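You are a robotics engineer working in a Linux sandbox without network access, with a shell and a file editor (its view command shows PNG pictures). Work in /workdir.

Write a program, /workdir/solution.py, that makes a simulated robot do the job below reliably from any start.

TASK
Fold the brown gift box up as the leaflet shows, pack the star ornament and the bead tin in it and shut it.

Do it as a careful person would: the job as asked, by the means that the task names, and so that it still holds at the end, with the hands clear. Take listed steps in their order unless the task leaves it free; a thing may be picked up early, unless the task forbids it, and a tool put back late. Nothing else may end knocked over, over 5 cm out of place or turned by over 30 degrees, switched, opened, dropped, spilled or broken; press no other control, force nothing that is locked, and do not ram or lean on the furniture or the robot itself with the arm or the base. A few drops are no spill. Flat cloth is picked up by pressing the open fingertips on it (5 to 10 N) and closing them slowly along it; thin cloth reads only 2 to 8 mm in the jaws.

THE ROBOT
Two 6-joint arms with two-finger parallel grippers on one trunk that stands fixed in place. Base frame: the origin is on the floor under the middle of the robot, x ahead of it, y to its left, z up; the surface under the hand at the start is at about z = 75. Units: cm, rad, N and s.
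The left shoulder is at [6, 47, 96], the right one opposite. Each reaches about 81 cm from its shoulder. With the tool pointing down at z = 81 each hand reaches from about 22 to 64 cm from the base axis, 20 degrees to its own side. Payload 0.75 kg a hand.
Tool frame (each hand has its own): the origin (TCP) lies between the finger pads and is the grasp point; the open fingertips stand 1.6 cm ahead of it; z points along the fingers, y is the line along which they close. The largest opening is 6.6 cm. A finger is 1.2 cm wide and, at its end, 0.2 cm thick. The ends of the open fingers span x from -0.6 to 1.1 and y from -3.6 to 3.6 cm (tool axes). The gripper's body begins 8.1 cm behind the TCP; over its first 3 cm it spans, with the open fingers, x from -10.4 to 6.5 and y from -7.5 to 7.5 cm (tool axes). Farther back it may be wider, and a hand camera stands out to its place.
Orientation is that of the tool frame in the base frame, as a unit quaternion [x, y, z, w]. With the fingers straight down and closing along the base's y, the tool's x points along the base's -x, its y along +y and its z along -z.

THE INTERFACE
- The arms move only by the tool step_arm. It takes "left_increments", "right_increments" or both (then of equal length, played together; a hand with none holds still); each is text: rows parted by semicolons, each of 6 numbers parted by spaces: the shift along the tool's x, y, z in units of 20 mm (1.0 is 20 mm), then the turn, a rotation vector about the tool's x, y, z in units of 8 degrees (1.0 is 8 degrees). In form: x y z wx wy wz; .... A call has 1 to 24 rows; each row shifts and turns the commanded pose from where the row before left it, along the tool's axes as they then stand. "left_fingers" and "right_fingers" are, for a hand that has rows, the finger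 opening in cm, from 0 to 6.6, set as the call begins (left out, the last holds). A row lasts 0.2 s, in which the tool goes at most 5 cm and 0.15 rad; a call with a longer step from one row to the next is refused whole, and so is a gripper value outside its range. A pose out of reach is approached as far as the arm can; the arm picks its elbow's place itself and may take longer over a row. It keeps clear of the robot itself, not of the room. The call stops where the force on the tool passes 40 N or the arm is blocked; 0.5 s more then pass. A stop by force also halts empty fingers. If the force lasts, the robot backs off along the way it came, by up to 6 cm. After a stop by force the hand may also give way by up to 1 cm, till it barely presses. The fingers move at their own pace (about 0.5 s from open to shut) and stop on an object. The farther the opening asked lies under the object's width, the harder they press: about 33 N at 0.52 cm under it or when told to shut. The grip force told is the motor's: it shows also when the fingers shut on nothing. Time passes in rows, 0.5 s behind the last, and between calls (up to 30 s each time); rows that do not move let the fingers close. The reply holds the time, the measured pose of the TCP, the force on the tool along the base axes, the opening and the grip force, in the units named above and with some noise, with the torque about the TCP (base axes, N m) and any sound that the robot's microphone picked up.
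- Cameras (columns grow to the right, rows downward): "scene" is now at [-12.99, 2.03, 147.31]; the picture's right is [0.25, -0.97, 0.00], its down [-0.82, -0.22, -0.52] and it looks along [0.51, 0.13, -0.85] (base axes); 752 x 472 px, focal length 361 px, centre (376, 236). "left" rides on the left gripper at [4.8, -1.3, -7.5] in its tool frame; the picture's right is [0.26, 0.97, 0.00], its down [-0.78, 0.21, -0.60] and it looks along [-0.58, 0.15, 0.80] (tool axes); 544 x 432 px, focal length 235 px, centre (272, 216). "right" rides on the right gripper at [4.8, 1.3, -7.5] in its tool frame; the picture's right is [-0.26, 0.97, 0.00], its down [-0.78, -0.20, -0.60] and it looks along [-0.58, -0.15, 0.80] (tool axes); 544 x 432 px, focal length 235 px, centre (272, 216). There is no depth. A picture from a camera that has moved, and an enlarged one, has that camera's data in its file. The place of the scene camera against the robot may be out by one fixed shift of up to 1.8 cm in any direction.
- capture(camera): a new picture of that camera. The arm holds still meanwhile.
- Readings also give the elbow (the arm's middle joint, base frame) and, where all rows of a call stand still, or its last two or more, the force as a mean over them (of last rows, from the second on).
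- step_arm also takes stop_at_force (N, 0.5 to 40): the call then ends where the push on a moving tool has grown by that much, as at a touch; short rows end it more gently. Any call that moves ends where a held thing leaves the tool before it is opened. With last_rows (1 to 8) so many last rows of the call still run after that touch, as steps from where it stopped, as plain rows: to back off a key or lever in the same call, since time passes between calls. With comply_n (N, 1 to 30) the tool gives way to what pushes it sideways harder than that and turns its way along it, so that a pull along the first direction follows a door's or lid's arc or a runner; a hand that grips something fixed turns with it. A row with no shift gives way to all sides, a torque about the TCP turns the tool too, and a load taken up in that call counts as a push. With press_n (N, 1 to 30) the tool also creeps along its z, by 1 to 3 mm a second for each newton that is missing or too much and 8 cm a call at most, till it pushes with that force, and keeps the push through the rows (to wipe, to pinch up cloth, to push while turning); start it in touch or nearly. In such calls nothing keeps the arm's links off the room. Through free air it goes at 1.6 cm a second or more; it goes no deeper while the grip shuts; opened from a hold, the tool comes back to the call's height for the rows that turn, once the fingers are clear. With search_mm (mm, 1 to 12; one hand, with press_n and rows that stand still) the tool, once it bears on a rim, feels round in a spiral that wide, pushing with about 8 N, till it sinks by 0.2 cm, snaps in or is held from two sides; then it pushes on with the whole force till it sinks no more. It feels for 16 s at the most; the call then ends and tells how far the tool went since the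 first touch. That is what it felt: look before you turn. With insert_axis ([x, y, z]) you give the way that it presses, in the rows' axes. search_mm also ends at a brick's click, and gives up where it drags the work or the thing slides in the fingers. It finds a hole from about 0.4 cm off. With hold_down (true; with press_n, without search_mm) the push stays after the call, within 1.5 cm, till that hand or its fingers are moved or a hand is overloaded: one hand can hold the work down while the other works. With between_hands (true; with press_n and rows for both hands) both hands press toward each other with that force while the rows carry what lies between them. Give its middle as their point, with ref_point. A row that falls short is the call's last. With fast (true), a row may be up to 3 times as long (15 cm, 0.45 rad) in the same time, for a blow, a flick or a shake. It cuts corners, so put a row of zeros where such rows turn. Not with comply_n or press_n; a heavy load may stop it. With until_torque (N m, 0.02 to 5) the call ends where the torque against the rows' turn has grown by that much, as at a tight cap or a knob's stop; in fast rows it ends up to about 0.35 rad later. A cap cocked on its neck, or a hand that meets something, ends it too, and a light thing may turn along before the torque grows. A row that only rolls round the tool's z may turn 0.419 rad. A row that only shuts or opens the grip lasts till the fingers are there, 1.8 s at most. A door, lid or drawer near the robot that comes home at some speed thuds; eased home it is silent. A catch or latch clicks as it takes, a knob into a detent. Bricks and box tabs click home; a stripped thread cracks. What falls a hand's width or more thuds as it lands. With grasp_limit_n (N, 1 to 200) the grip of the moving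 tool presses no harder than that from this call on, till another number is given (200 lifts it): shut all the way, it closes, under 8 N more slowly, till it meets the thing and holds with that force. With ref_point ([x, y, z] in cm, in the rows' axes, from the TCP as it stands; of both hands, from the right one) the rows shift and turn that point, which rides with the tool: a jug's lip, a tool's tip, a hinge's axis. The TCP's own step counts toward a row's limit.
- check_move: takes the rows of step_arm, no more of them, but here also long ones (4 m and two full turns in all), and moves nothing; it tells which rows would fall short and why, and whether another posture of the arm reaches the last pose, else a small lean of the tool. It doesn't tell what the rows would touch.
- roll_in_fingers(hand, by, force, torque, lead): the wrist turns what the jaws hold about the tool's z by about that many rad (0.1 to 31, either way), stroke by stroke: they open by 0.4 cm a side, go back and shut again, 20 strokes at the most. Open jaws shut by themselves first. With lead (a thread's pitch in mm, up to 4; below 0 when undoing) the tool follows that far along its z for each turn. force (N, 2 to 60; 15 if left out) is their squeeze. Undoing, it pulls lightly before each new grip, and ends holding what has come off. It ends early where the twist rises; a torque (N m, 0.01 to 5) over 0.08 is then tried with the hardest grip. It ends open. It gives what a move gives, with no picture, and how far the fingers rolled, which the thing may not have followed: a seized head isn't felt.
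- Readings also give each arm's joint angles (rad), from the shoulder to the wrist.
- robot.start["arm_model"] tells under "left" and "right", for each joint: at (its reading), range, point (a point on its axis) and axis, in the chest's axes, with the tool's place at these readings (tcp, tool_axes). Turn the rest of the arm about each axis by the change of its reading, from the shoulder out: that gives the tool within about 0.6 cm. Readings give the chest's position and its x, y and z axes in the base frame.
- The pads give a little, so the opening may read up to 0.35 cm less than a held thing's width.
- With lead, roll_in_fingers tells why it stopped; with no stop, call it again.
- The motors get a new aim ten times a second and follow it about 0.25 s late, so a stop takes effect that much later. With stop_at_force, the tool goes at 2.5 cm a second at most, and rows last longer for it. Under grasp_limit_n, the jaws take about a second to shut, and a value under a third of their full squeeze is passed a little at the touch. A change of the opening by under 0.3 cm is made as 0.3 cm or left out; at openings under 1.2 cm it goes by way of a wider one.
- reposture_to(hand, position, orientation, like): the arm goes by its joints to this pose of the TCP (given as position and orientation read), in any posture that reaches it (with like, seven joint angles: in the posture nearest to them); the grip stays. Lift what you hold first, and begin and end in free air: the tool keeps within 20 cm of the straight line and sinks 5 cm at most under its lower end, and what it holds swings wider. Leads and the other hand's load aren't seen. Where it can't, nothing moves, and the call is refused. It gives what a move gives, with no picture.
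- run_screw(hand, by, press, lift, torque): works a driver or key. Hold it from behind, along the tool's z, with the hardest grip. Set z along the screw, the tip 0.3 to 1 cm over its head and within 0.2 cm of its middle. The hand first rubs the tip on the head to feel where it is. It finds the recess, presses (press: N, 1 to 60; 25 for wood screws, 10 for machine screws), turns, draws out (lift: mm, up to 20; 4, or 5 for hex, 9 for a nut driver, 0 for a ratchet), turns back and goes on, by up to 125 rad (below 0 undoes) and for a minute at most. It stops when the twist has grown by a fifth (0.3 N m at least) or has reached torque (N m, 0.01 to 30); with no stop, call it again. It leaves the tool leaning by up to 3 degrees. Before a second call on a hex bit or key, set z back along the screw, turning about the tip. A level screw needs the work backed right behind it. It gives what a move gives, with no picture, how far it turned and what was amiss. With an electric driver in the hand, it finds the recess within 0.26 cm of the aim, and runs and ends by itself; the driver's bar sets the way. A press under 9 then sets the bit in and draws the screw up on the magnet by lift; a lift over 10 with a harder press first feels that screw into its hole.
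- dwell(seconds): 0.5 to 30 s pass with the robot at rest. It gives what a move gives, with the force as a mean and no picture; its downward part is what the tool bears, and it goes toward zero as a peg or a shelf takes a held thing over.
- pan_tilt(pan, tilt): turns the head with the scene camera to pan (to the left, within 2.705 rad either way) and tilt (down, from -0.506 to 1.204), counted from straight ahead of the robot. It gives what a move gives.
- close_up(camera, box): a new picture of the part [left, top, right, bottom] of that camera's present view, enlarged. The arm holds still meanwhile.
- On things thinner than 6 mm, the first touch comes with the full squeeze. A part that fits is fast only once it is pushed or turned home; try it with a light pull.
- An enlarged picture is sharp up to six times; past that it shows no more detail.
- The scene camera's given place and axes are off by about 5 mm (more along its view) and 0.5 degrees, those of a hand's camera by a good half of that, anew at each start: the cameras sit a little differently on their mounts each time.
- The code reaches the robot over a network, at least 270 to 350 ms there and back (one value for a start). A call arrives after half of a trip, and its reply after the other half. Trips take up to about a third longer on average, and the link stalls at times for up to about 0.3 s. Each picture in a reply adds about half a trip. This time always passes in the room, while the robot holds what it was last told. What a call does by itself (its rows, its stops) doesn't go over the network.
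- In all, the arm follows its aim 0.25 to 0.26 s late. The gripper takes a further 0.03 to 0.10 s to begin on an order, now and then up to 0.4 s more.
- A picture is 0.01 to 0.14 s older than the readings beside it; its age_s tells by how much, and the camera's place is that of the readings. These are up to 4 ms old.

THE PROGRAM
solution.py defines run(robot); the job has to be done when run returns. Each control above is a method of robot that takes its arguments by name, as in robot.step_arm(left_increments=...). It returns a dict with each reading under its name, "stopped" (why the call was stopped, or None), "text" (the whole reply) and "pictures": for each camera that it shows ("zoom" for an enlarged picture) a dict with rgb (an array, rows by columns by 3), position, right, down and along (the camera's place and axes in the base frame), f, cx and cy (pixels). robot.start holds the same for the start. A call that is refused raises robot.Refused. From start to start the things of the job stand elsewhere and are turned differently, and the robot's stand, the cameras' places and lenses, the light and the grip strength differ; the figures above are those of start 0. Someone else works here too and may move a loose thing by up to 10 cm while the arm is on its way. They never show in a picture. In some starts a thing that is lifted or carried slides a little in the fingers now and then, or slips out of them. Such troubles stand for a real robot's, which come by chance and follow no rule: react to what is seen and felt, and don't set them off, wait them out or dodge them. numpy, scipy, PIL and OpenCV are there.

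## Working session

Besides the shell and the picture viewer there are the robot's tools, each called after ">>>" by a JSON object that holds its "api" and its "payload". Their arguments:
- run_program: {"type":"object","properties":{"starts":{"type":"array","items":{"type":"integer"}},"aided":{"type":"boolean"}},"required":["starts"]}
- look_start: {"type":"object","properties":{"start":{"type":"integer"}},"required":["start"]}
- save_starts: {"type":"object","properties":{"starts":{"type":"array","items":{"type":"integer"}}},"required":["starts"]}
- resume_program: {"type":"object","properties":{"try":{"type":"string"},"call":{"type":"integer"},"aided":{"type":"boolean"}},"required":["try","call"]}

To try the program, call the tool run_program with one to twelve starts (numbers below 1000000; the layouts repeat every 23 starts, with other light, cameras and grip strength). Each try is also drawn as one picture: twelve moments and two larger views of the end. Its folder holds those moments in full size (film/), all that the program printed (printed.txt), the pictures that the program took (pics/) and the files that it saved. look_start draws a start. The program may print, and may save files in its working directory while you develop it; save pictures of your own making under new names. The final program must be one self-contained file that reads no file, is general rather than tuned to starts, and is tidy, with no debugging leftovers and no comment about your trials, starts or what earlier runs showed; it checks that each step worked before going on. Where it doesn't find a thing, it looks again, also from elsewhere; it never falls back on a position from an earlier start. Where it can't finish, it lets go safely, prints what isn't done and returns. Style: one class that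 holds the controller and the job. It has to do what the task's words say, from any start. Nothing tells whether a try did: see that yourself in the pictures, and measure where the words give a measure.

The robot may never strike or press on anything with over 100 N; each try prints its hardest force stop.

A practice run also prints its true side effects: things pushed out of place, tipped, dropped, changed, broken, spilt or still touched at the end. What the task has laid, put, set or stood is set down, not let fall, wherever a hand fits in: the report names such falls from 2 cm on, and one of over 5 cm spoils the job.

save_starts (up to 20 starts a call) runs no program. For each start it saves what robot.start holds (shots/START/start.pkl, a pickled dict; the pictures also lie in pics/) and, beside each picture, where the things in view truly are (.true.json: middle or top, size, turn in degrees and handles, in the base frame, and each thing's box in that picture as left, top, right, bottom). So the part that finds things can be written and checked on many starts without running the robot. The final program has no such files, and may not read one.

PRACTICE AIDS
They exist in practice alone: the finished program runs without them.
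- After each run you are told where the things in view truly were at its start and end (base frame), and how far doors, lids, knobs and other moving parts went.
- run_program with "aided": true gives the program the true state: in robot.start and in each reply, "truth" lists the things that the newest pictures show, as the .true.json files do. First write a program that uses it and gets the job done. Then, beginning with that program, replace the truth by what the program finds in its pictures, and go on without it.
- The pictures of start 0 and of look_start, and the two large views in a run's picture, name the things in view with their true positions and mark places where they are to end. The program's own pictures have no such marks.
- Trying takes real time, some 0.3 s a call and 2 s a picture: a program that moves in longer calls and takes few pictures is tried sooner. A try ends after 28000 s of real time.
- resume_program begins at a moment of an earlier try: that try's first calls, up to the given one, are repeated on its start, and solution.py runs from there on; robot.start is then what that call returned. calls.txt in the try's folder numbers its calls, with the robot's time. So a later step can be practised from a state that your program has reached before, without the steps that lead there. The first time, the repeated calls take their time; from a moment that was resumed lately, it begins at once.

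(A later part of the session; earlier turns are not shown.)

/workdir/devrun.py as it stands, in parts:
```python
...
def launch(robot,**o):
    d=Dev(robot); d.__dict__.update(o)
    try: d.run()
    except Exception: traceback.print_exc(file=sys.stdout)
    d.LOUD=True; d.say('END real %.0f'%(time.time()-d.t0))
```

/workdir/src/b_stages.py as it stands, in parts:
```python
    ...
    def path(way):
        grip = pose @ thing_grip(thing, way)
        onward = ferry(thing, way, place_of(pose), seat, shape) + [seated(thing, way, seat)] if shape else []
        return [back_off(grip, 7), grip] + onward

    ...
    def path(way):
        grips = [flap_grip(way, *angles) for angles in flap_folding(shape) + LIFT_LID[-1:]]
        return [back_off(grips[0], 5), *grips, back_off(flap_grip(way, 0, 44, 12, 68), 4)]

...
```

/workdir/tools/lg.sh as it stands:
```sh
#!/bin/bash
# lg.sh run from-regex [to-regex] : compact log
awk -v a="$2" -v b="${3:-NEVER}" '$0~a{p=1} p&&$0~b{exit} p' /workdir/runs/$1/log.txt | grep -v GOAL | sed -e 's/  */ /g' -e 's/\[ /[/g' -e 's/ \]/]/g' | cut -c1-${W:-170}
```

View /workdir/m.png

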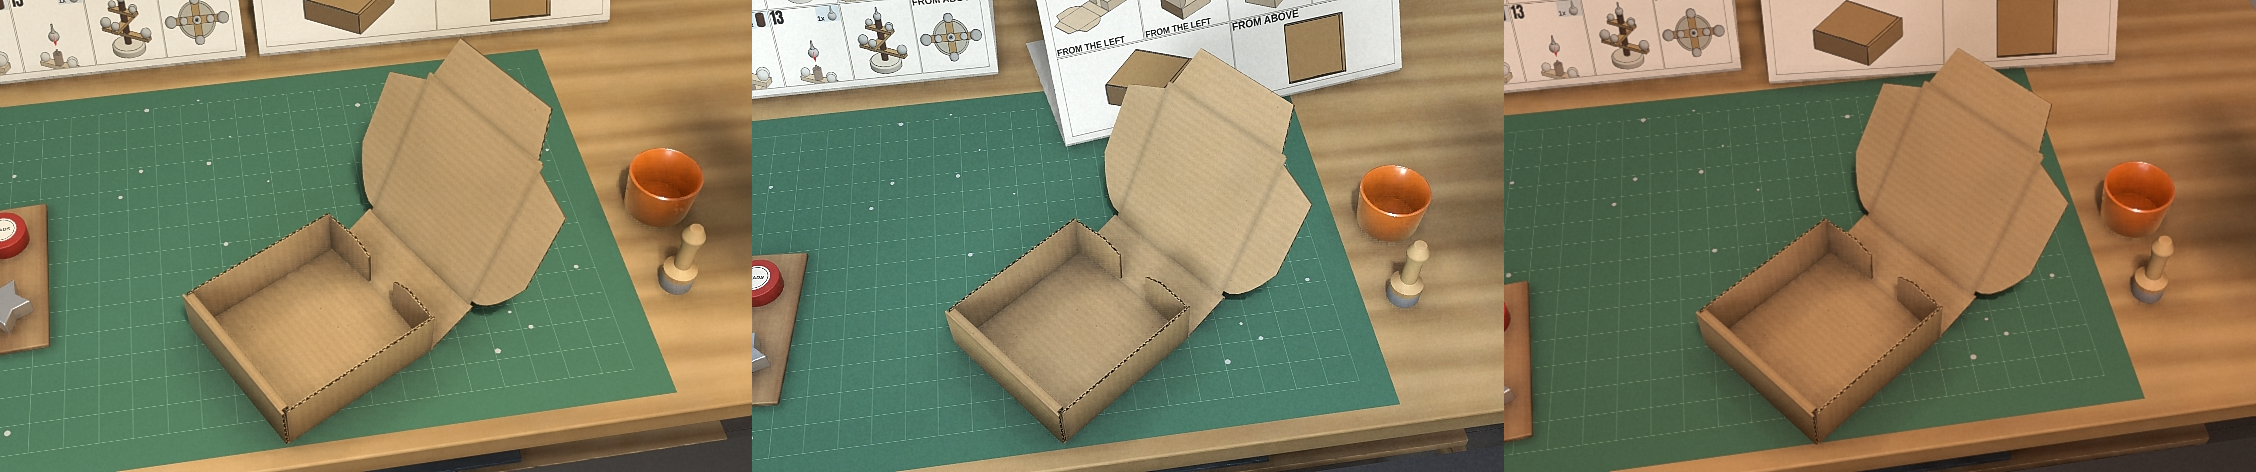

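```bash
cd /workdir; for f in runs/08[23]*/log.txt runs/095*/log.txt; do echo "$(echo $f | cut -c6-17) $(grep -h 'BEGIN back' $f | cut -d' ' -f5- | tr '\n' ';') $(grep -A60 'BEGIN back' $f | grep -o 'back=[0-9]*([-+0-9]*) lid=[0-9]*' | head -1)"; done; cat > solution.py <<'EOF'
import sys; sys.path.insert(0,'/workdir')
from devrun import launch
def run(robot): launch(robot,REPAIR=False,STOP='wing',DETAIL=('back!',))
EOF
grep -n "d+'!'" devrun.py
```

```text
082_start100 [35.6 -1.7  8. ] cost 2.6 ['right 0 30 180', 'left 4 20 0']; back=43(+0) lid=24
082_start103 [ 34.5 -13.    0.6] cost 2.4 ['right -3 0 180', 'left 0 -40 0']; back=43(+1) lid=29
082_start104 [37.5  3.2 30.2] cost 2.5 ['right 3 30 180', 'left 0 20 0']; back=39(+1) lid=15
082_start109 [37.4 -4.  22.9] cost 2.0 ['right 3 10 180', 'left 4 20 0']; back=41(+1) lid=20
082_start111 [36.6  2.9 13.8] cost 3.4 ['right 3 30 180', 'left 0 20 0']; 
082_start112 [37.8 -4.2 22.9] cost 2.0 ['right 3 10 180', 'left 4 20 0']; back=41(+0) lid=19
082_start113 [38.5 -3.3 22.6] cost 2.0 ['right 3 10 180', 'left 4 20 0']; back=40(+0) lid=18
082_start114  
082_start94/ [38.1 -9.1 37.6] cost 2.3 ['right 0 20 180', 'left 4 20 0']; back=41(-0) lid=21
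082_start95/ [ 37.  -13.1   0.2] cost 2.1 ['right 0 0 180', 'left 0 -30 180']; back=42(+2) lid=27
082_start96/ [37.5 -5.7 30.8] cost 2.0 ['right 3 10 180', 'left 4 20 0']; back=40(+0) lid=17
082_start97/ [37.1  2.6 22.7] cost 2.5 ['right 3 30 180', 'left 0 20 0']; 
083_start100 [37.4 -1.8 30.3] cost 2.0 ['right 3 10 180', 'left 4 20 0']; 
083_start101 [36.9 -1.8 15.1] cost 2.4 ['right 3 20 180', 'left 4 20 0']; back=41(+1) lid=16
083_start109 [37.4 -5.2 16.2] cost 2.4 ['right 3 30 180', 'left 4 10 0']; back=41(+1) lid=20
083_start110 [35.5 -0.8  7.8] cost 2.6 ['right 3 30 180', 'left 0 20 0']; back=41(-0) lid=17
083_start111  
083_start114 [34.9 -1.   7.6] cost 2.6 ['right 0 30 180', 'left 4 20 0']; back=42(+0) lid=21
083_start115 [39.4 -3.5 31.9] cost 2.0 ['right 3 10 180', 'left 4 20 0']; back=39(-1) lid=14
083_start116 [ 39.4 -14.6   0.7] cost 2.4 ['right 0 0 180', 'left -4 -20 180']; back=41(+1) lid=20
083_start129 [38.  -8.6 37.4] cost 2.2 ['right 0 20 180', 'left 4 20 0']; back=38(+1) lid=12
083_start130 [40.5 -8.7 15.3] cost 2.3 ['right 0 10 180', 'left 0 -30 180']; back=42(+1) lid=20
083_start131 [42.  -6.  44.6] cost 2.7 ['right 0 40 180', 'left 0 20 0']; 
083_start97/ [38.1  2.3 31.1] cost 2.4 ['right 3 20 180', 'left 4 20 0']; 
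095_start231 [39.7 -7.  14.6] cost 2.6 ['right -3 20 180', 'left 0 -30 180']; back=40(+0) lid=16
095_start232 [37.6 -8.9 37.8] cost 2.2 ['right 0 20 180', 'left 4 20 0']; back=42(+0) lid=24
095_start234 [37.3 -7.2 30.7] cost 2.0 ['right 3 10 180', 'left 4 20 0']; back=39(+2) lid=12
095_start235 [37.9  3.5 33.5] cost 2.5 ['right 3 30 180', 'left 0 20 0']; 
095_start236 [41.9 -1.5 23. ] cost 2.4 ['right 3 30 180', 'left 4 10 0']; 
095_start241 [ 37.  -10.3  45.5] cost 2.7 ['right 0 30 180', 'left 0 30 0']; back=41(-0) lid=21
095_start242 [38.   1.2 22.7] cost 2.4 ['right 3 30 180', 'left 4 10 0']; 
095_start243 [ 37.7 -14.7  -1.6] cost 2.5 ['right 0 0 180', 'left 0 -30 180']; back=41(+2) lid=20
095_start244 [ 38.2 -14.8   0.2] cost 2.7 ['right -3 0 180', 'left -4 -30 0']; back=42(+1) lid=22
095_start245 [40.7 -8.5 15.4] cost 2.3 ['right 0 10 180', 'left 0 -30 180']; back=43(+1) lid=32
095_start246 [41.2 -5.7 28.7] cost 2.3 ['right 0 10 180', 'left 0 -30 180']; back=40(+1) lid=19
095_start247 [38.4 -5.1 30. ] cost 2.0 ['right 3 10 180', 'left 4 20 0']; back=41(+0) lid=22
50:            if any(d+'!' in s.DETAIL for d in s.step.split()): s.peek('go',True)
```

>>> {"api": "run_program", "payload": {"starts": [248,249,258], "aided": true}}

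```text
start 248: the program ran to its end; ended at 974 s after 443 calls; force stops 0; side effects: none; picture: runs/099_start248/film.png
truly, at the start (base frame, cm): brown gift box middle [44.8, -3.0, 75.1], turned 159.0 degrees; star ornament middle [44.9, 24.0, 76.4], turned -77.0 degrees; brown gift box inside top [44.8, -3.2, 75.3], turned 159.0 degrees; bead tin middle [54.2, 24.5, 76.4], turned -87.0 degrees; folded yellow t-shirt middle [40.0, 41.5, 78.1], turned -89.0 degrees; folded red t-shirt middle [41.0, 41.9, 76.0], turned -91.0 degrees; brown gift box right back ear middle [31.5, -9.3, 75.1], turned to 0.0 degrees (shut 90.0, open 0.0); ornament board middle [49.7, 24.3, 75.3], turned -87.0 degrees; brown gift box back wall middle [41.0, -13.0, 75.1], turned to -0.0 degrees (shut 90.0, open 0.0); brown gift box right side middle [35.3, 0.6, 75.1], turned to -0.0 degrees (shut 90.0, open 0.0); brown gift box right lid wing middle [28.6, -19.6, 75.1], turned to 0.0 degrees (shut 90.0, open 0.0); brown gift box lid middle [37.3, -22.6, 75.1], turned to 0.0 degrees (shut 90.0, open 0.0); blue t-shirt middle [65.6, 45.0, 77.8], its own corners (two of the hem, then the upper outer ends) [[63.8, 38.7, 75.2], [72.5, 41.6, 75.2], [75.2, 44.6, 75.1], [57.4, 40.6, 75.1]], the middle of its top edge [67.7, 55.0, 75.2], 20% lying open; brown gift box left back ear middle [50.5, -16.7, 75.1], turned to 0.0 degrees (shut 90.0, open 0.0); brown gift box right front ear middle [39.2, 10.7, 75.1], turned to -0.0 degrees (shut 90.0, open 0.0); brown gift box left lid wing middle [45.7, -26.2, 75.1], turned to 0.0 degrees (shut 90.0, open 0.0)
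truly, at the end (base frame, cm): brown gift box middle [37.3, -1.2, 75.1], turned -173.0 degrees; star ornament middle [44.9, 24.0, 76.4], turned -77.0 degrees; brown gift box inside top [37.3, -1.4, 75.3], turned -173.0 degrees; bead tin middle [54.2, 24.5, 76.4], turned -87.0 degrees; brown gift box lid flap middle [39.6, -20.8, 94.1], turned to -0.4 degrees (shut 90.0, open 0.0); folded yellow t-shirt middle [40.0, 41.5, 78.1], turned -89.0 degrees; paint dabber middle [39.0, -39.5, 78.9], turned 90.0 degrees; brown gift box right lid wing middle [30.0, -17.7, 85.7], turned to 0.7 degrees (shut 90.0, open 0.0); folded red t-shirt middle [41.0, 41.9, 76.0], turned -91.0 degrees; brown gift box lid middle [39.1, -16.5, 85.4], turned to 21.4 degrees (shut 90.0, open 0.0); orange beaker middle [49.0, -41.0, 77.3], turned 90.0 degrees; brown gift box left lid wing middle [48.2, -15.5, 85.7], turned to 0.6 degrees (shut 90.0, open 0.0); ornament board middle [49.7, 24.3, 75.3], turned -87.0 degrees; brown gift box right back ear middle [33.5, -9.7, 77.7], turned to 87.3 degrees (shut 90.0, open 0.0); brown gift box back wall middle [38.5, -11.2, 76.9], turned to 42.2 degrees (shut 90.0, open 0.0); brown gift box wall top middle [36.3, 6.6, 80.3], turned to 89.8 degrees (shut 90.0, open 0.0)
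truly, parts that move: brown gift box right back ear turns from 90 (shut) to 0 (open) degrees: 0 at the start, -6.3 to 147 on the way, 87.3 at the end; brown gift box back wall turns from 90 (shut) to 0 (open) degrees: -0 at the start, -1.4 to 90 on the way, 42.2 at the end; brown gift box right side turns from 90 (shut) to 0 (open) degrees: -0 at the start, -0 to 138.9 on the way, 90.8 at the end; brown gift box right lid wing turns from 90 (shut) to 0 (open) degrees: 0 at the start, 0 to 1 on the way, 0.7 at the end; brown gift box lid turns from 90 (shut) to 0 (open) degrees: 0 at the start, -0.7 to 43.6 on the way, 21.4 at the end; brown gift box left back ear turns from 90 (shut) to 0 (open) degrees: 0 at the start, -5.7 to 147.1 on the way, 86.5 at the end; brown gift box right front ear turns from 90 (shut) to 0 (open) degrees: -0 at the start, -6.1 to 148.3 on the way, 89.6 at the end; brown gift box left lid wing turns from 90 (shut) to 0 (open) degrees: 0 at the start, 0 to 0.9 on the way, 0.6 at the end
Not done: fold the right wing in; fold the left wing in; fold the flap in; pack the star ornament; pack the bead tin; shut the lid
[443 974s] END real 762

start 249: the program ran to its end; ended at 1025 s after 476 calls; force stops 0; side effects: none; picture: runs/099_start249/film.png
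truly, at the start (base frame, cm): brown gift box middle [45.6, 3.5, 75.1], turned -168.0 degrees; star ornament middle [39.9, 29.6, 76.4], turned -85.0 degrees; brown gift box inside top [45.6, 3.3, 75.3], turned -168.0 degrees; bead tin middle [49.1, 28.9, 76.4], turned -95.0 degrees; ornament board middle [44.6, 29.2, 75.3], turned -95.0 degrees; folded yellow t-shirt middle [40.0, 46.5, 78.1], turned -89.0 degrees; brown gift box inner wall middle [42.0, 19.6, 75.1], turned to 0.0 degrees (shut 90.0, open 0.0); brown gift box right side middle [35.6, 1.3, 75.1], turned to -0.0 degrees (shut 90.0, open 0.0); brown gift box wall top middle [42.7, 16.8, 75.1], turned to -0.0 degrees (shut 90.0, open 0.0); brown gift box right back ear middle [37.9, -9.1, 75.1], turned to 0.0 degrees (shut 90.0, open 0.0); folded red t-shirt middle [41.0, 47.0, 76.0], turned -91.0 degrees; brown gift box front wall middle [43.3, 14.0, 75.1], turned to -0.0 degrees (shut 90.0, open 0.0); brown gift box left front ear middle [53.2, 16.2, 75.1], turned to -0.0 degrees (shut 90.0, open 0.0); brown gift box right front ear middle [33.3, 11.8, 75.1], turned to -0.0 degrees (shut 90.0, open 0.0); brown gift box back wall middle [47.9, -7.0, 75.1], turned to -0.0 degrees (shut 90.0, open 0.0); brown gift box right lid wing middle [41.2, -19.2, 75.1], turned to 0.0 degrees (shut 90.0, open 0.0)
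truly, at the end (base frame, cm): brown gift box middle [36.9, 2.5, 75.1], turned -150.0 degrees; star ornament middle [39.9, 29.6, 76.4], turned -85.0 degrees; brown gift box inside top [37.0, 2.4, 75.3], turned -150.0 degrees; bead tin middle [49.1, 28.9, 76.4], turned -95.0 degrees; folded yellow t-shirt middle [40.0, 46.5, 78.1], turned -89.0 degrees; paint dabber middle [39.0, -34.5, 78.9], turned 90.0 degrees; folded red t-shirt middle [41.0, 47.0, 76.0], turned -91.0 degrees; brown gift box right lid wing middle [35.8, -13.9, 86.4], turned to 0.7 degrees (shut 90.0, open 0.0); ornament board middle [44.6, 29.2, 75.3], turned -95.0 degrees; orange beaker middle [49.0, -36.0, 77.3], turned 90.0 degrees; brown gift box lid flap middle [44.9, -11.3, 95.6], turned to -0.4 degrees (shut 90.0, open 0.0); brown gift box wall top middle [33.0, 9.4, 80.3], turned to 86.0 degrees (shut 90.0, open 0.0); brown gift box lid middle [43.7, -9.3, 86.1], turned to 33.0 degrees (shut 90.0, open 0.0); brown gift box front wall middle [32.9, 9.6, 77.7], turned to 89.5 degrees (shut 90.0, open 0.0); brown gift box inner wall middle [33.2, 9.0, 77.8], turned to 93.1 degrees (shut 90.0, open 0.0); brown gift box right front ear middle [29.0, 7.0, 77.7], turned to 89.6 degrees (shut 90.0, open 0.0)
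truly, parts that move: brown gift box inner wall turns from 90 (shut) to 0 (open) degrees: 0 at the start, 0 to 138.3 on the way, 93.1 at the end; brown gift box right side turns from 90 (shut) to 0 (open) degrees: -0 at the start, -0 to 137.2 on the way, 90.9 at the end; brown gift box wall top turns from 90 (shut) to 0 (open) degrees: -0 at the start, -0 to 94.5 on the way, 86 at the end; brown gift box right back ear turns from 90 (shut) to 0 (open) degrees: 0 at the start, -3.7 to 148.7 on the way, 87.5 at the end; brown gift box front wall turns from 90 (shut) to 0 (open) degrees: -0 at the start, -3.5 to 90.7 on the way, 89.5 at the end; brown gift box left front ear turns from 90 (shut) to 0 (open) degrees: -0 at the start, -2.3 to 147.1 on the way, 89.6 at the end; brown gift box right front ear turns from 90 (shut) to 0 (open) degrees: -0 at the start, -3.5 to 148.1 on the way, 89.6 at the end; brown gift box back wall turns from 90 (shut) to 0 (open) degrees: -0 at the start, -1.5 to 86.8 on the way, 43.5 at the end
Not done: fold the right wing in; fold the left wing in; fold the flap in; pack the star ornament; pack the bead tin; shut the lid
[476 1024s] END real 778

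start 258: the program ran to its end; ended at 1141 s after 539 calls; force stops 0; side effects: none; picture: runs/099_start258/film.png
truly, at the start (base frame, cm): brown gift box middle [45.4, -0.1, 75.1], turned 172.0 degrees; star ornament middle [35.3, 29.1, 76.4], turned -75.0 degrees; brown gift box inside top [45.4, -0.2, 75.3], turned 172.0 degrees; bead tin middle [44.5, 30.0, 76.4], turned -85.0 degrees; folded yellow t-shirt middle [40.0, 46.5, 78.1], turned -89.0 degrees; brown gift box right back ear middle [33.7, -9.1, 75.1], turned to 0.0 degrees (shut 90.0, open 0.0); brown gift box right side middle [35.3, 1.4, 75.1], turned to -0.0 degrees (shut 90.0, open 0.0); ornament board middle [40.0, 29.6, 75.3], turned -85.0 degrees; folded red t-shirt middle [41.0, 47.0, 76.0], turned -91.0 degrees; brown gift box right lid wing middle [33.2, -19.7, 75.1], turned to 0.0 degrees (shut 90.0, open 0.0); brown gift box back wall middle [43.8, -10.7, 75.1], turned to -0.0 degrees (shut 90.0, open 0.0); brown gift box right front ear middle [36.9, 12.1, 75.1], turned to -0.0 degrees (shut 90.0, open 0.0); brown gift box lid middle [42.3, -20.8, 75.1], turned to 0.0 degrees (shut 90.0, open 0.0); brown gift box front wall middle [47.0, 10.6, 75.1], turned to -0.0 degrees (shut 90.0, open 0.0); brown gift box inner wall middle [47.8, 16.2, 75.1], turned to 0.0 degrees (shut 90.0, open 0.0); brown gift box wall top middle [47.4, 13.4, 75.1], turned to -0.0 degrees (shut 90.0, open 0.0)
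truly, at the end (base frame, cm): brown gift box middle [40.1, 2.7, 75.1], turned -143.0 degrees; star ornament middle [35.3, 29.1, 76.4], turned -75.0 degrees; brown gift box inside top [40.2, 2.6, 75.3], turned -143.0 degrees; bead tin middle [44.5, 30.0, 76.4], turned -85.0 degrees; folded yellow t-shirt middle [40.0, 46.5, 78.1], turned -89.0 degrees; paint dabber middle [39.2, -35.6, 78.9], turned 79.0 degrees; folded red t-shirt middle [41.0, 47.0, 76.0], turned -91.0 degrees; ornament board middle [40.0, 29.6, 75.3], turned -85.0 degrees; brown gift box right lid wing middle [43.1, -16.5, 84.6], turned to 0.8 degrees (shut 90.0, open 0.0); orange beaker middle [50.6, -37.1, 77.3], turned 79.0 degrees; brown gift box lid flap middle [54.1, -15.8, 91.8], turned to 1.4 degrees (shut 90.0, open 0.0); brown gift box wall top middle [35.3, 9.0, 80.3], turned to 84.5 degrees (shut 90.0, open 0.0); brown gift box front wall middle [35.1, 9.2, 77.7], turned to 89.5 degrees (shut 90.0, open 0.0); brown gift box inner wall middle [35.5, 8.7, 77.8], turned to 94.6 degrees (shut 90.0, open 0.0); brown gift box lid middle [50.3, -10.8, 84.3], turned to 9.9 degrees (shut 90.0, open 0.0)
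truly, parts that move: brown gift box right back ear turns from 90 (shut) to 0 (open) degrees: 0 at the start, -3.5 to 149.2 on the way, 87.8 at the end; brown gift box right side turns from 90 (shut) to 0 (open) degrees: -0 at the start, -0 to 137.1 on the way, 89.8 at the end; brown gift box right lid wing turns from 90 (shut) to 0 (open) degrees: 0 at the start, 0 to 1.2 on the way, 0.8 at the end; brown gift box back wall turns from 90 (shut) to 0 (open) degrees: -0 at the start, -1.6 to 90.5 on the way, 40.1 at the end; brown gift box right front ear turns from 90 (shut) to 0 (open) degrees: -0 at the start, -3.5 to 148.2 on the way, 89.6 at the end; brown gift box lid turns from 90 (shut) to 0 (open) degrees: 0 at the start, -0.8 to 24.6 on the way, 9.9 at the end; brown gift box front wall turns from 90 (shut) to 0 (open) degrees: -0 at the start, -1.9 to 90.7 on the way, 89.5 at the end; brown gift box inner wall turns from 90 (shut) to 0 (open) degrees: 0 at the start, 0 to 137.4 on the way, 94.6 at the end
Not done: fold the right wing in; fold the left wing in; fold the flap in; pack the star ornament; pack the bead tin; shut the lid
[539 1140s] END real 851
```

```bash
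cd /workdir; W=220 tools/lg.sh 099_start249 "BEGIN back" | head -120
```

```text
[443 956s] BEGIN back [37.1 2.9 30.2] cost 2.5 ['right 3 30 180', 'left 0 20 0']
[446 962s] fit 50 ls 0s true [37.1 2.7 30.] perr [-0. 0.3 0.2] | 
[449 966s] peek 23 go [37.1 2.7 30.] 0 | l op 2.54/0 r-0.0 tip [-0.04 7.77 1.94] miss [-0. -0. -0.1] F [0 -2 1]
[451 968s] peek 24 go [37.1 2.7 30.] 0 | l op 0.82/33 r-0.0 tip [-0.04 7.77 1.85] miss [-0. -0.1 -0.1] F [1 -1 4]
[454 977s] peek 25 go [36.5 3.4 30.] 24 inner=93 | l op 0.82/33 r-24.8 tip [-0.12 8.66 1.94] miss [-0.1 -0. -0.1] F [1 -4 -2]
[457 980s] peek 26 go [36.6 3.5 30.] 24 | l op 0.82/33 r-25.0 tip [-0.12 8.67 1.96] miss [-0.1 -0. -0.1] F [1 -3 -2] r op 6.37/0 r-66.5 tip [-3.05 -27.09 15.67] miss [-0.1 -0.2 -0.1] F [-4 0 1]
[459 983s] peek 27 go [36.6 3.5 30.] 24 | l op 0.82/33 r-25.0 tip [-0.09 8.69 1.98] miss [-0.1 -0. -0.] F [1 -3 -2] r op 0.17/33 r-66.4 tip [-2.91 -27.11 15.7] miss [0.1 -0.2 -0.] F [-5 2 1]
[461 989s] peek 28 go [37. 2.8 29.] 1 lid=12 flap=-5 | l op 0.82/33 r-0.2 tip [-0.09 7.91 1.9] miss [-0.1 0.1 -0.1] F [-1 4 2] r op 0.17/33 r-43.9 tip [-2.97 -22.86 17.23] miss [0. -0.7 0.] F [3 -3 -1]
[463 995s] peek 29 go [37. 2.8 30.] 0 back=86 Lb=89 | l op 0.82/33 r0.1 tip [-0.05 7.89 1.86] miss [-0.1 0.1 -0.1] F [-1 4 2] r op 0.17/33 r2.5 tip [-2.91 -5.79 22.35] miss [0.1 -0.2 0.2] F [-4 -3 3]
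[466 1003s] peek 30 go [37.1 2.8 30.] 0 lid=61 flap=1 Rb=88 | l op 0.82/32 r0.1 tip [-0.04 7.83 1.86] miss [-0. 0. -0.1] F [0 3 2] r op 0.17/33 r31.7 tip [-2.91 -1.41 19.29] miss [0.1 0. -0.1] F [-3 -4 2]
[469 1010s] peek 31 go [36.9 2.6 30.] 0 lid=36 Lb=87 | l op 0.82/33 r-0.0 tip [-0.2 7.71 1.9] miss [-0.2 -0.1 -0.1] F [0 2 0] r op 0.17/33 r-9.2 tip [-3.01 -14.52 20.91] miss [-0. -0.3 -0.1] F [6 1 0]
[476 1024s] fit 51 slr 10s true [36.9 2.5 30.] perr [-0. 0.3 -0.1] | back=44(+2) lid=33(-3) flap=-0(+2)
[476 1024s] END real 778
```

```bash
cd /workdir; wc -l src/*.py; cat src/b_stages.py
```

```text
   298 src/a_geometry.py
   106 src/b2_pictures.py
   378 src/b_stages.py
   279 src/c_control.py
   326 src/d_vision.py
   146 src/e_planner.py
   588 src/f_job.py
  2121 total


# ---------------------------------------------------------------------------- the things to pack

BOARD_HEIGHT, THING_HEIGHT = .6, 1.7


def ring(radius, count, phase=0., height=THING_HEIGHT):
    angles = phase + np.arange(count) * 360 / count
    return np.stack([radius * cos(angles), radius * sin(angles), np.full(count, height)], -1)


def marks(on, off):
    """Points that show a thing's colour and points that do not, with their weights."""
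    on, off = np.vstack(on), np.vstack(off)
    return np.vstack([on, off]), np.r_[np.full(len(on), 1 / len(on)), np.full(len(off), -1 / len(off))]


# A point of the star lies on its x axis, and the jaws take it by two notches, `middle` from its centre.
# The tin has one look with its label up and one with it down. `seat` is a thing's place in the box.
THINGS = {
    'star ornament': Record(
        colour='silver', twist=36, turns=np.arange(0, 360, 72), middle=-.8, width=(2.7, 5.2), seat=(-3.3, -.2),
        looks=[marks([ring(2.4, 5), ring(1.9, 5, -9), ring(1.9, 5, 9), ring(1.2, 5, 36), ring(.6, 5)],
                     [ring(1.9, 5, 36), ring(2.4, 5, -16), ring(2.4, 5, 16), ring(3.2, 10), ring(2.7, 5, 36)])]),
    'bead tin': Record(
        colour='red', twist=0, turns=np.arange(0, 180, 20), middle=0., width=(4.1, 5.2), seat=(3.3, -.2),
        looks=[marks([ring(1.85, 16), ring(2.2, 16, 11)], [ring(1.3, 16), ring(2.7, 16, 11)]),
               marks([ring(.9, 12), ring(2.2, 16), ring(2.2, 16, 11, .2)], [ring(2.9, 16, 0, .85), ring(3.4, 16, 11, .85)])]),
}

# ---------------------------------------------------------------------------- the hands' paths
#
# A path function gives tip frames. Its `way` holds the free choices (where along an edge, how far to
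# lean), as single numbers when the path is run and as arrays when the planner weighs all of them.

CREASES = {'right side': rz(90) @ shift(y=7.65), 'left side': rz(-90) @ shift(y=7.65), 'inner': shift(y=13.5)}
LENGTHS = {'right side': 5.12, 'left side': 5.12, 'inner': 5.32}
ROLLED, COVER, BACK_EARS = ('front', 'top', 'inner'), ('back', 'lid', 'flap'), ('right back ear', 'left back ear')
EAR_BEND, WING_BEND, SIDE_BEND, FLAP_REST = 148, 158, 141, 65
SPRUNG_OPEN = dict(back=45, lid=24, flap=FLAP_REST)
CURL = [(0, 8, 37), (0, 14, 46), (0, 18, 58), (0, 19, 72), (0, 19, 87)]
RAISE = [(12, 15, 79), (24, 15, 67), (36, 15, 55), (48, 15, 43)]
# The front, top and inner angles, the tool's lean, the jaws' opening, the push inward and downward.
ROLL = [(50, 3, 52, 45, 5.6, 0, 0), (68, 12, 52, 42, 5.2, 2, 0), (82, 16, 58, 34, 4.6, 2, 1), (86, 20, 70, 24, 4.4, 1, 2),
        (88, 20, 86, 15, 4., 1, 2), (88, 20, 103, 9, 3.2, 0, 3), (88, 22, 119, 4, 2.4, 0, 3),
        (89, 28, 128, 0, 1.8, 0, 2), (90, 40, 126, 0, 1.3, 0, 2), (90, 55, 125, 0, .9, 0, 0)]
# The tilt of the whole box, then the back, lid and flap angles.
TILT = 25
ERECT = [(0, back, 8, -7) for back in np.linspace(45, 91, 24)]
CREASE_LID = [(0, 85, 22, 0), (0, 72, 45, 0), (0, 66, 55, 0), (0, 52, 28, 0)]
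FOLD_FLAP = [(0, 41, 11, 30), (0, 39, 8, 60), (0, 36, 3, 90), (0, 33, 0, 120)]
LIFT_LID = [(0, 40, 4, 95), (0, 52, 8, 75), (0, 66, 10, 66)]
# The back and lid angles, how far up the lid the finger bears, the hand's slope and its push.
SWING = [(62, 12, 8.5, 23, 1.5), (68, 18, 4.6, 24, 2), (80, 18, 3.8, 24, 3), (90, 18, 3.8, 24, 4), (91, 28, 3.8, 23, 6),
         (91, 40, 3.8, 30, 6), (91, 50, 3.7, 35, 5), (91, 60, 3.7, 40, 5)]
SWING_JAWS, TUCK_JAWS, TUCK_BEND, TUCK_SLOPE = 5.4, 3.4, 102, 50


def down(force):
    return np.array([0., 0., -force])


def face(angle):
    """The normal of a panel that has risen by this much from the front of the box; negative angles are for its back."""
    return np.array([0., -sin(angle), cos(angle)])


def pointing(lean, finger=0.):
    """Fingers down, the hand leaning toward x; the origin is at the finger that stands at y = `finger`."""
    return ry(lean) @ DOWN @ shift(y=-finger)


def back_off(tip, distance):
    return tip @ shift(z=-distance)


def above(tip, height):
    return shift(z=height) @ tip


def astride(name, way, across, height, roll=0., finger=0.):
    """The jaws square to a crease of the flat card, one finger `across` beyond it."""
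    corner = shift(z=TIP_HALF_WIDTH * np.abs(sin(way.lean)))
    return CREASES[name] @ shift(way.along, across, height) @ rx(roll) @ corner @ pointing(way.lean, finger)


def clasp(name, shape, along, out, lean, skew=0.):
    """The jaws on both faces of a panel."""
    return panel_frame(name, shape) @ shift(along, out) @ rx(skew - 90) @ pointing(lean)


def side_grip(name, way, angle, out=3.):
    return clasp(name, {name: angle}, way.along, out, way.lean, min(0, 133 - angle))


def ear_grip(name, way, angle, side=86.):
    """The jaws come down on an ear as if its side stood nearly upright, which it then will."""
    ear = PANELS[name]
    tip, upright = (clasp(name, {name: angle, ear.parent: slope}, 2.9 * ear.end, 3.4, ear.end * (90 + way.lean))
                    for slope in (side, max(side, 86)))
    return shift(*(tip - upright)[..., :3, 3].T) @ upright


def inner_grip(way, angles):
    shape = dict(zip(ROLLED, angles))
    return clasp('inner', shape, way.along, 3.2, way.lean, max(0, 45 - sum(angles)))


def front_push(way, angle, out=4.4):
    return panel_frame('front', {'front': angle}) @ shift(way.along, out, -.25) @ rx(-angle - 45) @ pointing(way.lean)


def rolling(way, front, top, inner, lean, opening, *_):
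    """The inner finger on the inner wall, the outer one in front of the front wall."""
    contact = panel_frame('inner', dict(front=front, top=top, inner=inner)) @ shift(way.along, 3.2, -CARD / 2)
    return contact @ rx(-front - top - inner - lean) @ pointing(way.lean, -opening / 2)


def over_ears(way, shape):
    """The open jaws on the sloping corners of both back ears."""
    corners = []
    for side in ('left', 'right'):
        name = f'{side} back ear'
        slope = np.linspace((3.9 * PANELS[name].end, 5.7, 0), (4.9 * PANELS[name].end, 3.78, 0), 40)
        slope = apply(panel_frame(name, shape), slope)
        corners.append(slope[np.abs(np.abs(slope[:, 0]) - 3.4).argmin()])
    return shift(*np.mean(corners, 0)) @ rx(way.lean) @ rz(90) @ DOWN


def finger_on(way):
    """Shut fingers on a spot of the flat card, the hand leaning toward a heading and spun about its axis."""
    return shift(way.x, way.y, CARD) @ rz(way.heading) @ ry(way.lean) @ rz(way.spin - way.heading) @ DOWN


def front_grip(way, height=2.):
    return back_off(shift(way.along, 7.82, 2) @ pointing(way.lean), height - 2)


def tilted(tilt):
    """The box tipped up on its front edge."""
    return shift(y=8.3) @ rx(-tilt) @ shift(y=-8.3)


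def lowering(back=0., lid=0., flap=0.):
    """The box sinks back from its tilt while the flap stays up, which begins to raise the back wall."""
    tilt = max(0, TILT - back - .8 * lid)
    return [(tilt * (1 - k), back - 2 + (47 - back) * k, lid + (8 - lid) * min(1, 3 * k), flap - (7 + flap) * min(1, 4 * k))
            for k in np.linspace(0, 1, 24)]


def flap_grip(way, tilt, back, lid, flap):
    return tilted(tilt) @ clasp('flap', dict(back=back, lid=lid, flap=flap), way.along, 1.8, way.lean)


def flap_folding(shape):
    """The angles by which the flap is folded in from where it stands, while the lid is drawn open."""
    ahead = [angles for angles in FOLD_FLAP if angles[3] > min(shape['flap'], 90) + 8]
    return [*np.linspace((0, *(shape[name] for name in COVER)), ahead[0], 1 + int((shape['back'] + shape['lid']) / 30 + 1)), *ahead[1:]]


def reopening(shape):
    return np.linspace((0, *(shape[name] for name in COVER)), (0, 70, 45, shape['flap']), 6)


def wing_grip(name, way, shape, angle):
    end = PANELS[name].end
    return clasp(name, {**shape, name: angle}, 11.5 * end, 3.25, end * (90 - way.lean))


def thing_grip(thing, way):
    """In the frame of the thing."""
    reach = (.6 - TIP_HALF_WIDTH * np.abs(sin(way.lean))) / cos(way.lean)
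    return rz(way.turn) @ shift(thing.middle, 0, .95) @ pointing(way.lean) @ shift(z=reach)


def seated(thing, way, seat, height=0.):
    return shift(*seat, CARD + height) @ rz(way.heading - way.turn) @ thing_grip(thing, way)


def ferry(thing, way, place, seat, shape):
    """From over a thing's place to over its seat, keeping low till the box is near."""
    parts = np.linspace(0, 1, int(np.linalg.norm(seat - place[:2]) / 2) + 2)
    spots, rim = place[:2] + parts[:, None] * (seat - place[:2]), rim_points(shape)
    in_the_way = (cdist(spots, rim[:, :2]) < 5.5) & (np.abs(place[:2]).max() > 6)
    heights = np.maximum.accumulate((in_the_way * (rim[:, 2] + 1.5)).max(1, initial=3.5))
    swing = (way.heading - way.turn - place[2] + 180) % 360 - 180
    return [shift(*spot, height) @ rz(place[2] + part * swing) @ thing_grip(thing, way)
            for part, spot, height in zip(parts, spots, heights)]


def top_press(way):
    return shift(way.along, 7.53, 5.6) @ ry(way.lean) @ rz(way.spin) @ DOWN


def front_press(way):
    return shift(way.along, 7.6, 5.55) @ rz(way.heading) @ rx(-50) @ DOWN


def lid_push(way, back, lid, out, slope, *_, gap=0.):
    """The upper finger on the lid, the lower one behind the back wall."""
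    contact = panel_frame('lid', dict(back=back, lid=lid)) @ shift(0, out, -CARD / 2 - gap)
    return shift(*contact[:3, 3]) @ rx(90 - slope) @ pointing(way.lean, SWING_JAWS / 2)


def tucking(way, name, lid, flap, out, slope=TUCK_SLOPE, gap=0.):
    """The lower finger on the flap, or the upper one on the lid."""
    contact = panel_frame(name, dict(back=90, lid=lid, flap=flap)) @ shift(0, out, -CARD / 2 - gap)
    finger = TUCK_JAWS / 2 if name == 'flap' else -TUCK_JAWS / 2
    return shift(*contact[:3, 3]) @ rx(slope - 90) @ pointing(way.lean, finger)


def tuck_force(lid, flap, out, rest):
    """The push that bends the flap from its rest; it aims at the lid's hinge, so that the lid stays."""
    frame = panel_frame('flap', dict(back=90, lid=lid, flap=flap))
    aim = unit(panel_frame('lid', dict(back=90))[:3, 3] - apply(frame, [(0, out, 0)])[0])
    return aim * .42 * max(0, flap - rest) / out / (aim @ frame[:3, 2])


# ---------------------------------------------------------------------------- the stages of the job


def task(path, cost, shape=None, touched=(), opening=1., slack=.5, room=.9, **choices):
    """One hand's part in a stage: the tool frames of every way to do it, and what each costs by itself.

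    The hand should keep `room` from a box of this `shape`, and `slack` of its reach in reserve.
    """
    choices['flip'] = (0, 180)
    values = grid(*choices.values())
    ways = Record(**dict(zip(choices, values.T)))
    tools = np.stack([tip @ rz(ways.flip) @ TIP_TO_TOOL for tip in path(ways)], 1)
    costs = cost(ways) + shortfall((apply(tools, BODY[:, :3])[..., 2] - BODY[:, 3]).min((1, 2)) - .5, 2.5)
    if shape is not None:
        balls = hand_balls(opening)[:-2]
        gap = clearance(apply(tools, balls[:, :3]), balls[:, 3], panel_blocks(shape, but=touched)).min(-1)
        costs += 3 * np.maximum(0, room - gap) + 10 * (gap < room - 1.2)
    return Record(names=list(choices), values=values, tools=tools, costs=costs, opening=opening, slack=slack)


def way_of(task, lead, option):
    return Record(hand=HANDS[lead], index=(lead, option), **dict(zip(task.names, task.values[option])))


def plain(way):
    return np.abs(way.lean) / 25 + np.abs(getattr(way, 'along', 0)) / 12


def leans(limit, step=10):
    return np.arange(-limit, limit + 1, step)


def pressing(shape, xs, ys):
    return task(lambda way: [back_off(finger_on(way), 3), finger_on(way)],
                lambda way: (way.lean / 35) ** 2 + np.abs(way.x) / 30, shape, ('base',), 0, 1, 1.6,
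                x=xs, y=ys, lean=(4, 20, 34, 46), heading=range(0, 360, 45), spin=(0, 45, 90, 135))


def pressing_top(along):
    return task(lambda way: [above(top_press(way), 3), top_press(way)], lambda way: (way.lean / 24) ** 2 + np.abs(way.along) / 30,
                opening=0, slack=2.5, along=along, lean=leans(36, 12), spin=(45, 90, 135))


def holding_front(tilt=0):
    return task(lambda way: [front_grip(way, 8.1), front_grip(way), tilted(tilt) @ front_grip(way)], plain,
                along=(-4, 0, 4), lean=leans(40))


def carrying(name, angle):
    return task(lambda way: [back_off(side_grip(name, way, angle), 4.6), side_grip(name, way, angle)], plain,
                along=(-3, 0, 3), lean=leans(40, 20))


def fetching(thing, pose, seat=None, shape=None):
    """Take a thing that lies at a pose in the box frame and, if a seat is given, set it down there."""
    def path(way):
        grip = pose @ thing_grip(thing, way)
        onward = ferry(thing, way, place_of(pose), seat, shape) + [seated(thing, way, seat)] if shape else []
        return [back_off(grip, 7), grip] + onward

    return task(path, plain, shape, ('base',), 5.8, room=1.5, turn=thing.turns, lean=leans(30), heading=range(0, 360, 30))


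def ear_task(name, shape):
    return task(lambda way: [back_off(ear_grip(name, way, shape.get(name, 0), 78), 4.6)]
                + [ear_grip(name, way, angle) for angle in np.linspace(shape.get(name, 0), EAR_BEND, 7)]
                + [back_off(ear_grip(name, way, 86), 4)], plain, lean=leans(24, 6))


def wing_task(name, shape):
    return task(lambda way: [back_off(wing_grip(name, way, shape, shape.get(name, 0)), 4)]
                + [wing_grip(name, way, shape, angle) for angle in np.linspace(shape.get(name, 0), WING_BEND, 7)]
                + [back_off(wing_grip(name, way, shape, 90), 4)], lambda way: np.abs(way.lean - 24) / 12,
                shape, (name, 'flap', 'lid'), lean=(14, 19, 24, 30, 36))


def flap_task(shape):
    def path(way):
        grips = [flap_grip(way, *angles) for angles in flap_folding(shape) + LIFT_LID[-1:]]
        return [back_off(grips[0], 5), *grips, back_off(flap_grip(way, 0, 44, 12, 68), 4)]

    return task(path, plain, {**shape, 'back': 35, 'lid': 5}, ('flap',), .3, along=(-4, -2, 0, 2, 4), lean=leans(40, 8))


def reopening_task(shape):
    def path(way):
        grips = [flap_grip(way, *angles) for angles in reopening(shape)]
        return [back_off(grips[0], 5), *grips]

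    return task(path, plain, along=(-4, 0, 4), lean=leans(40, 8))


def pinch_task(name, along, lean):
    return task(lambda way: [astride(name, way, 2, 5)] + [astride(name, way, -.5, .3, roll, -2.8) for roll in (-8, 20, 40)],
                lambda way: (way.lean / 16) ** 2 + np.abs(way.along) / 12, opening=6, slack=1.2, along=along, lean=lean)


def job_stages():
    """The stages in their order, each with the shape that the box then has and the tasks of the hands.

    One hand leads with the first task. The other does the second meanwhile, and a third once the first has ended.
    A spare stage is only done if something has gone amiss.
    """
    stages, shape = {}, {}

    def add(key, *tasks, then=None, spare=False):
        stages[key] = Record(shape=dict(shape), tasks=list(tasks), spare=spare, failures=[])
        shape.update(then or {})

    for name in ('right side', 'left side'):
        choices = dict(along=(-6, -3, 0, 3, 6), lean=leans(30, 7.5))
        add(('pinch', name), pinch_task(name, **choices), then={name: 80})
        add(('bend', name), task(lambda way: [back_off(side_grip(name, way, 72), 4.6)]
                                 + [side_grip(name, way, angle, 2.5) for angle in np.linspace(72, SIDE_BEND, 5)], plain, **choices))
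    for name in BACK_EARS:
        add(('ear', name), ear_task(name, shape), pressing(shape, (-3, 3), (5, 11, 17)), then={name: 85})
    add(('pinch', 'inner'), pinch_task('inner', (-1.2, 0, 1.2), leans(30, 7.5)), then=dict(top=3, inner=30))
    for name in ('right front ear', 'left front ear'):
        add(('ear', name), ear_task(name, shape), pressing(shape, (-3, 3), (-22, -15, -2, 11)), then={name: 85})
    choices = dict(along=(-1, 0, 1), lean=leans(40, 8))
    add(('curl',), task(lambda way: [back_off(inner_grip(way, CURL[0]), 4.4)] + [inner_grip(way, k) for k in CURL[:3]], plain, **choices),
        then=dict(top=18, inner=58))
    add(('raise',), task(lambda way: [inner_grip(way, k) for k in (CURL[2], CURL[-1], RAISE[1], RAISE[-1])], plain, **choices),
        pressing(shape, (-3, 0, 3), (-3.5, -1)), then=dict(front=26, top=3, inner=52))
    add(('push',), task(lambda way: [front_push(way, 15, 8)] + [front_push(way, angle) for angle in (15, 50, 86)], plain,
                        along=(-4, 0, 4), lean=leans(40)),
        pressing(shape, (-3, 0, 3), (-3.5, -1)), then=dict(front=49))
    for name in BACK_EARS:
        add(('ear meanwhile', name), ear_task(name, shape), pressing(shape, (-3, 0, 3), (0, 2.5)), spare=True)
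    add(('roll',), task(lambda way: [shift(y=2.5) @ rolling(way, *ROLL[0])] + [rolling(way, *k) for k in ROLL[1::2]]
                        + [above(rolling(way, *ROLL[-1]), -1)], plain,
                        {**shape, 'right side': 90, 'left side': 90}, (*ROLLED, 'right front ear', 'left front ear'), 3,
                        along=(-5, -2.5, 0, 2.5, 5), lean=leans(40)),
        task(lambda way: [above(over_ears(way, shape), 3), over_ears(way, shape)], plain, opening=WIDE, slack=1.5,
             lean=(-10, 0, 10, 20, 30)),
        pressing_top((-6, -4, 4, 6)),
        then={'front': 90, 'top': 90, 'inner': 90, 'right side': 90, 'left side': 90})
    add(('press',), pressing_top((-3, 0, 3)), spare=True)
    for name in BACK_EARS:
        add(('ear again', name), ear_task(name, shape), holding_front(), spare=True)
    add(('back',), task(lambda way: [back_off(flap_grip(way, *lowering()[0]), 7)]
                        + [flap_grip(way, *k) for k in lowering()[::7] + ERECT[11::12] + CREASE_LID[1:]], plain,
                        along=(-3, 0, 3), lean=leans(40)),
        holding_front(TILT), then=dict(back=40, lid=10))
    for name in ('right wing', 'left wing'):
        add(('wing', name), wing_task(name, shape), holding_front(), then={name: 90})
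    add(('flap',), flap_task({**shape, 'flap': -9}), holding_front(), then=dict(back=39, lid=13, flap=FLAP_REST))
    for name, thing in THINGS.items():
        add(('seat', name), task(lambda way: [seated(thing, way, thing.seat, height) for height in (0, 6.5)], plain, shape,
                                 ('base',), 5.8, room=1.5, turn=(0,), lean=leans(30), heading=range(0, 360, 30)))
    add(('shut',), task(lambda way: [back_off(lid_push(way, 37, 13, 11.5, 18, gap=1.2), 2.5)] + [lid_push(way, *k) for k in SWING[1::2]], plain,
                        opening=SWING_JAWS, lean=leans(40)),
        task(lambda way: [top_press(way), front_press(way), shift(0, 4, 7) @ front_press(way)],
             lambda way: np.abs(way.heading) / 25, opening=0, along=(0,), lean=(0,), heading=leans(30, 15), spin=(-60, 60)),
        task(lambda way: [back_off(tucking(way, 'flap', 50, 65, 2.3), 3), tucking(way, 'flap', 50, TUCK_BEND, 2.3),
                          tucking(way, 'flap', 80, TUCK_BEND, 2.5), tucking(way, 'lid', 81, 0, 12.9, 75),
                          tucking(way, 'lid', 90, 0, 12.7, 90)], plain, opening=TUCK_JAWS, lean=leans(30)))
    add(('reopen',), reopening_task(dict(back=88, lid=76, flap=10)), spare=True)
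    return stages
```

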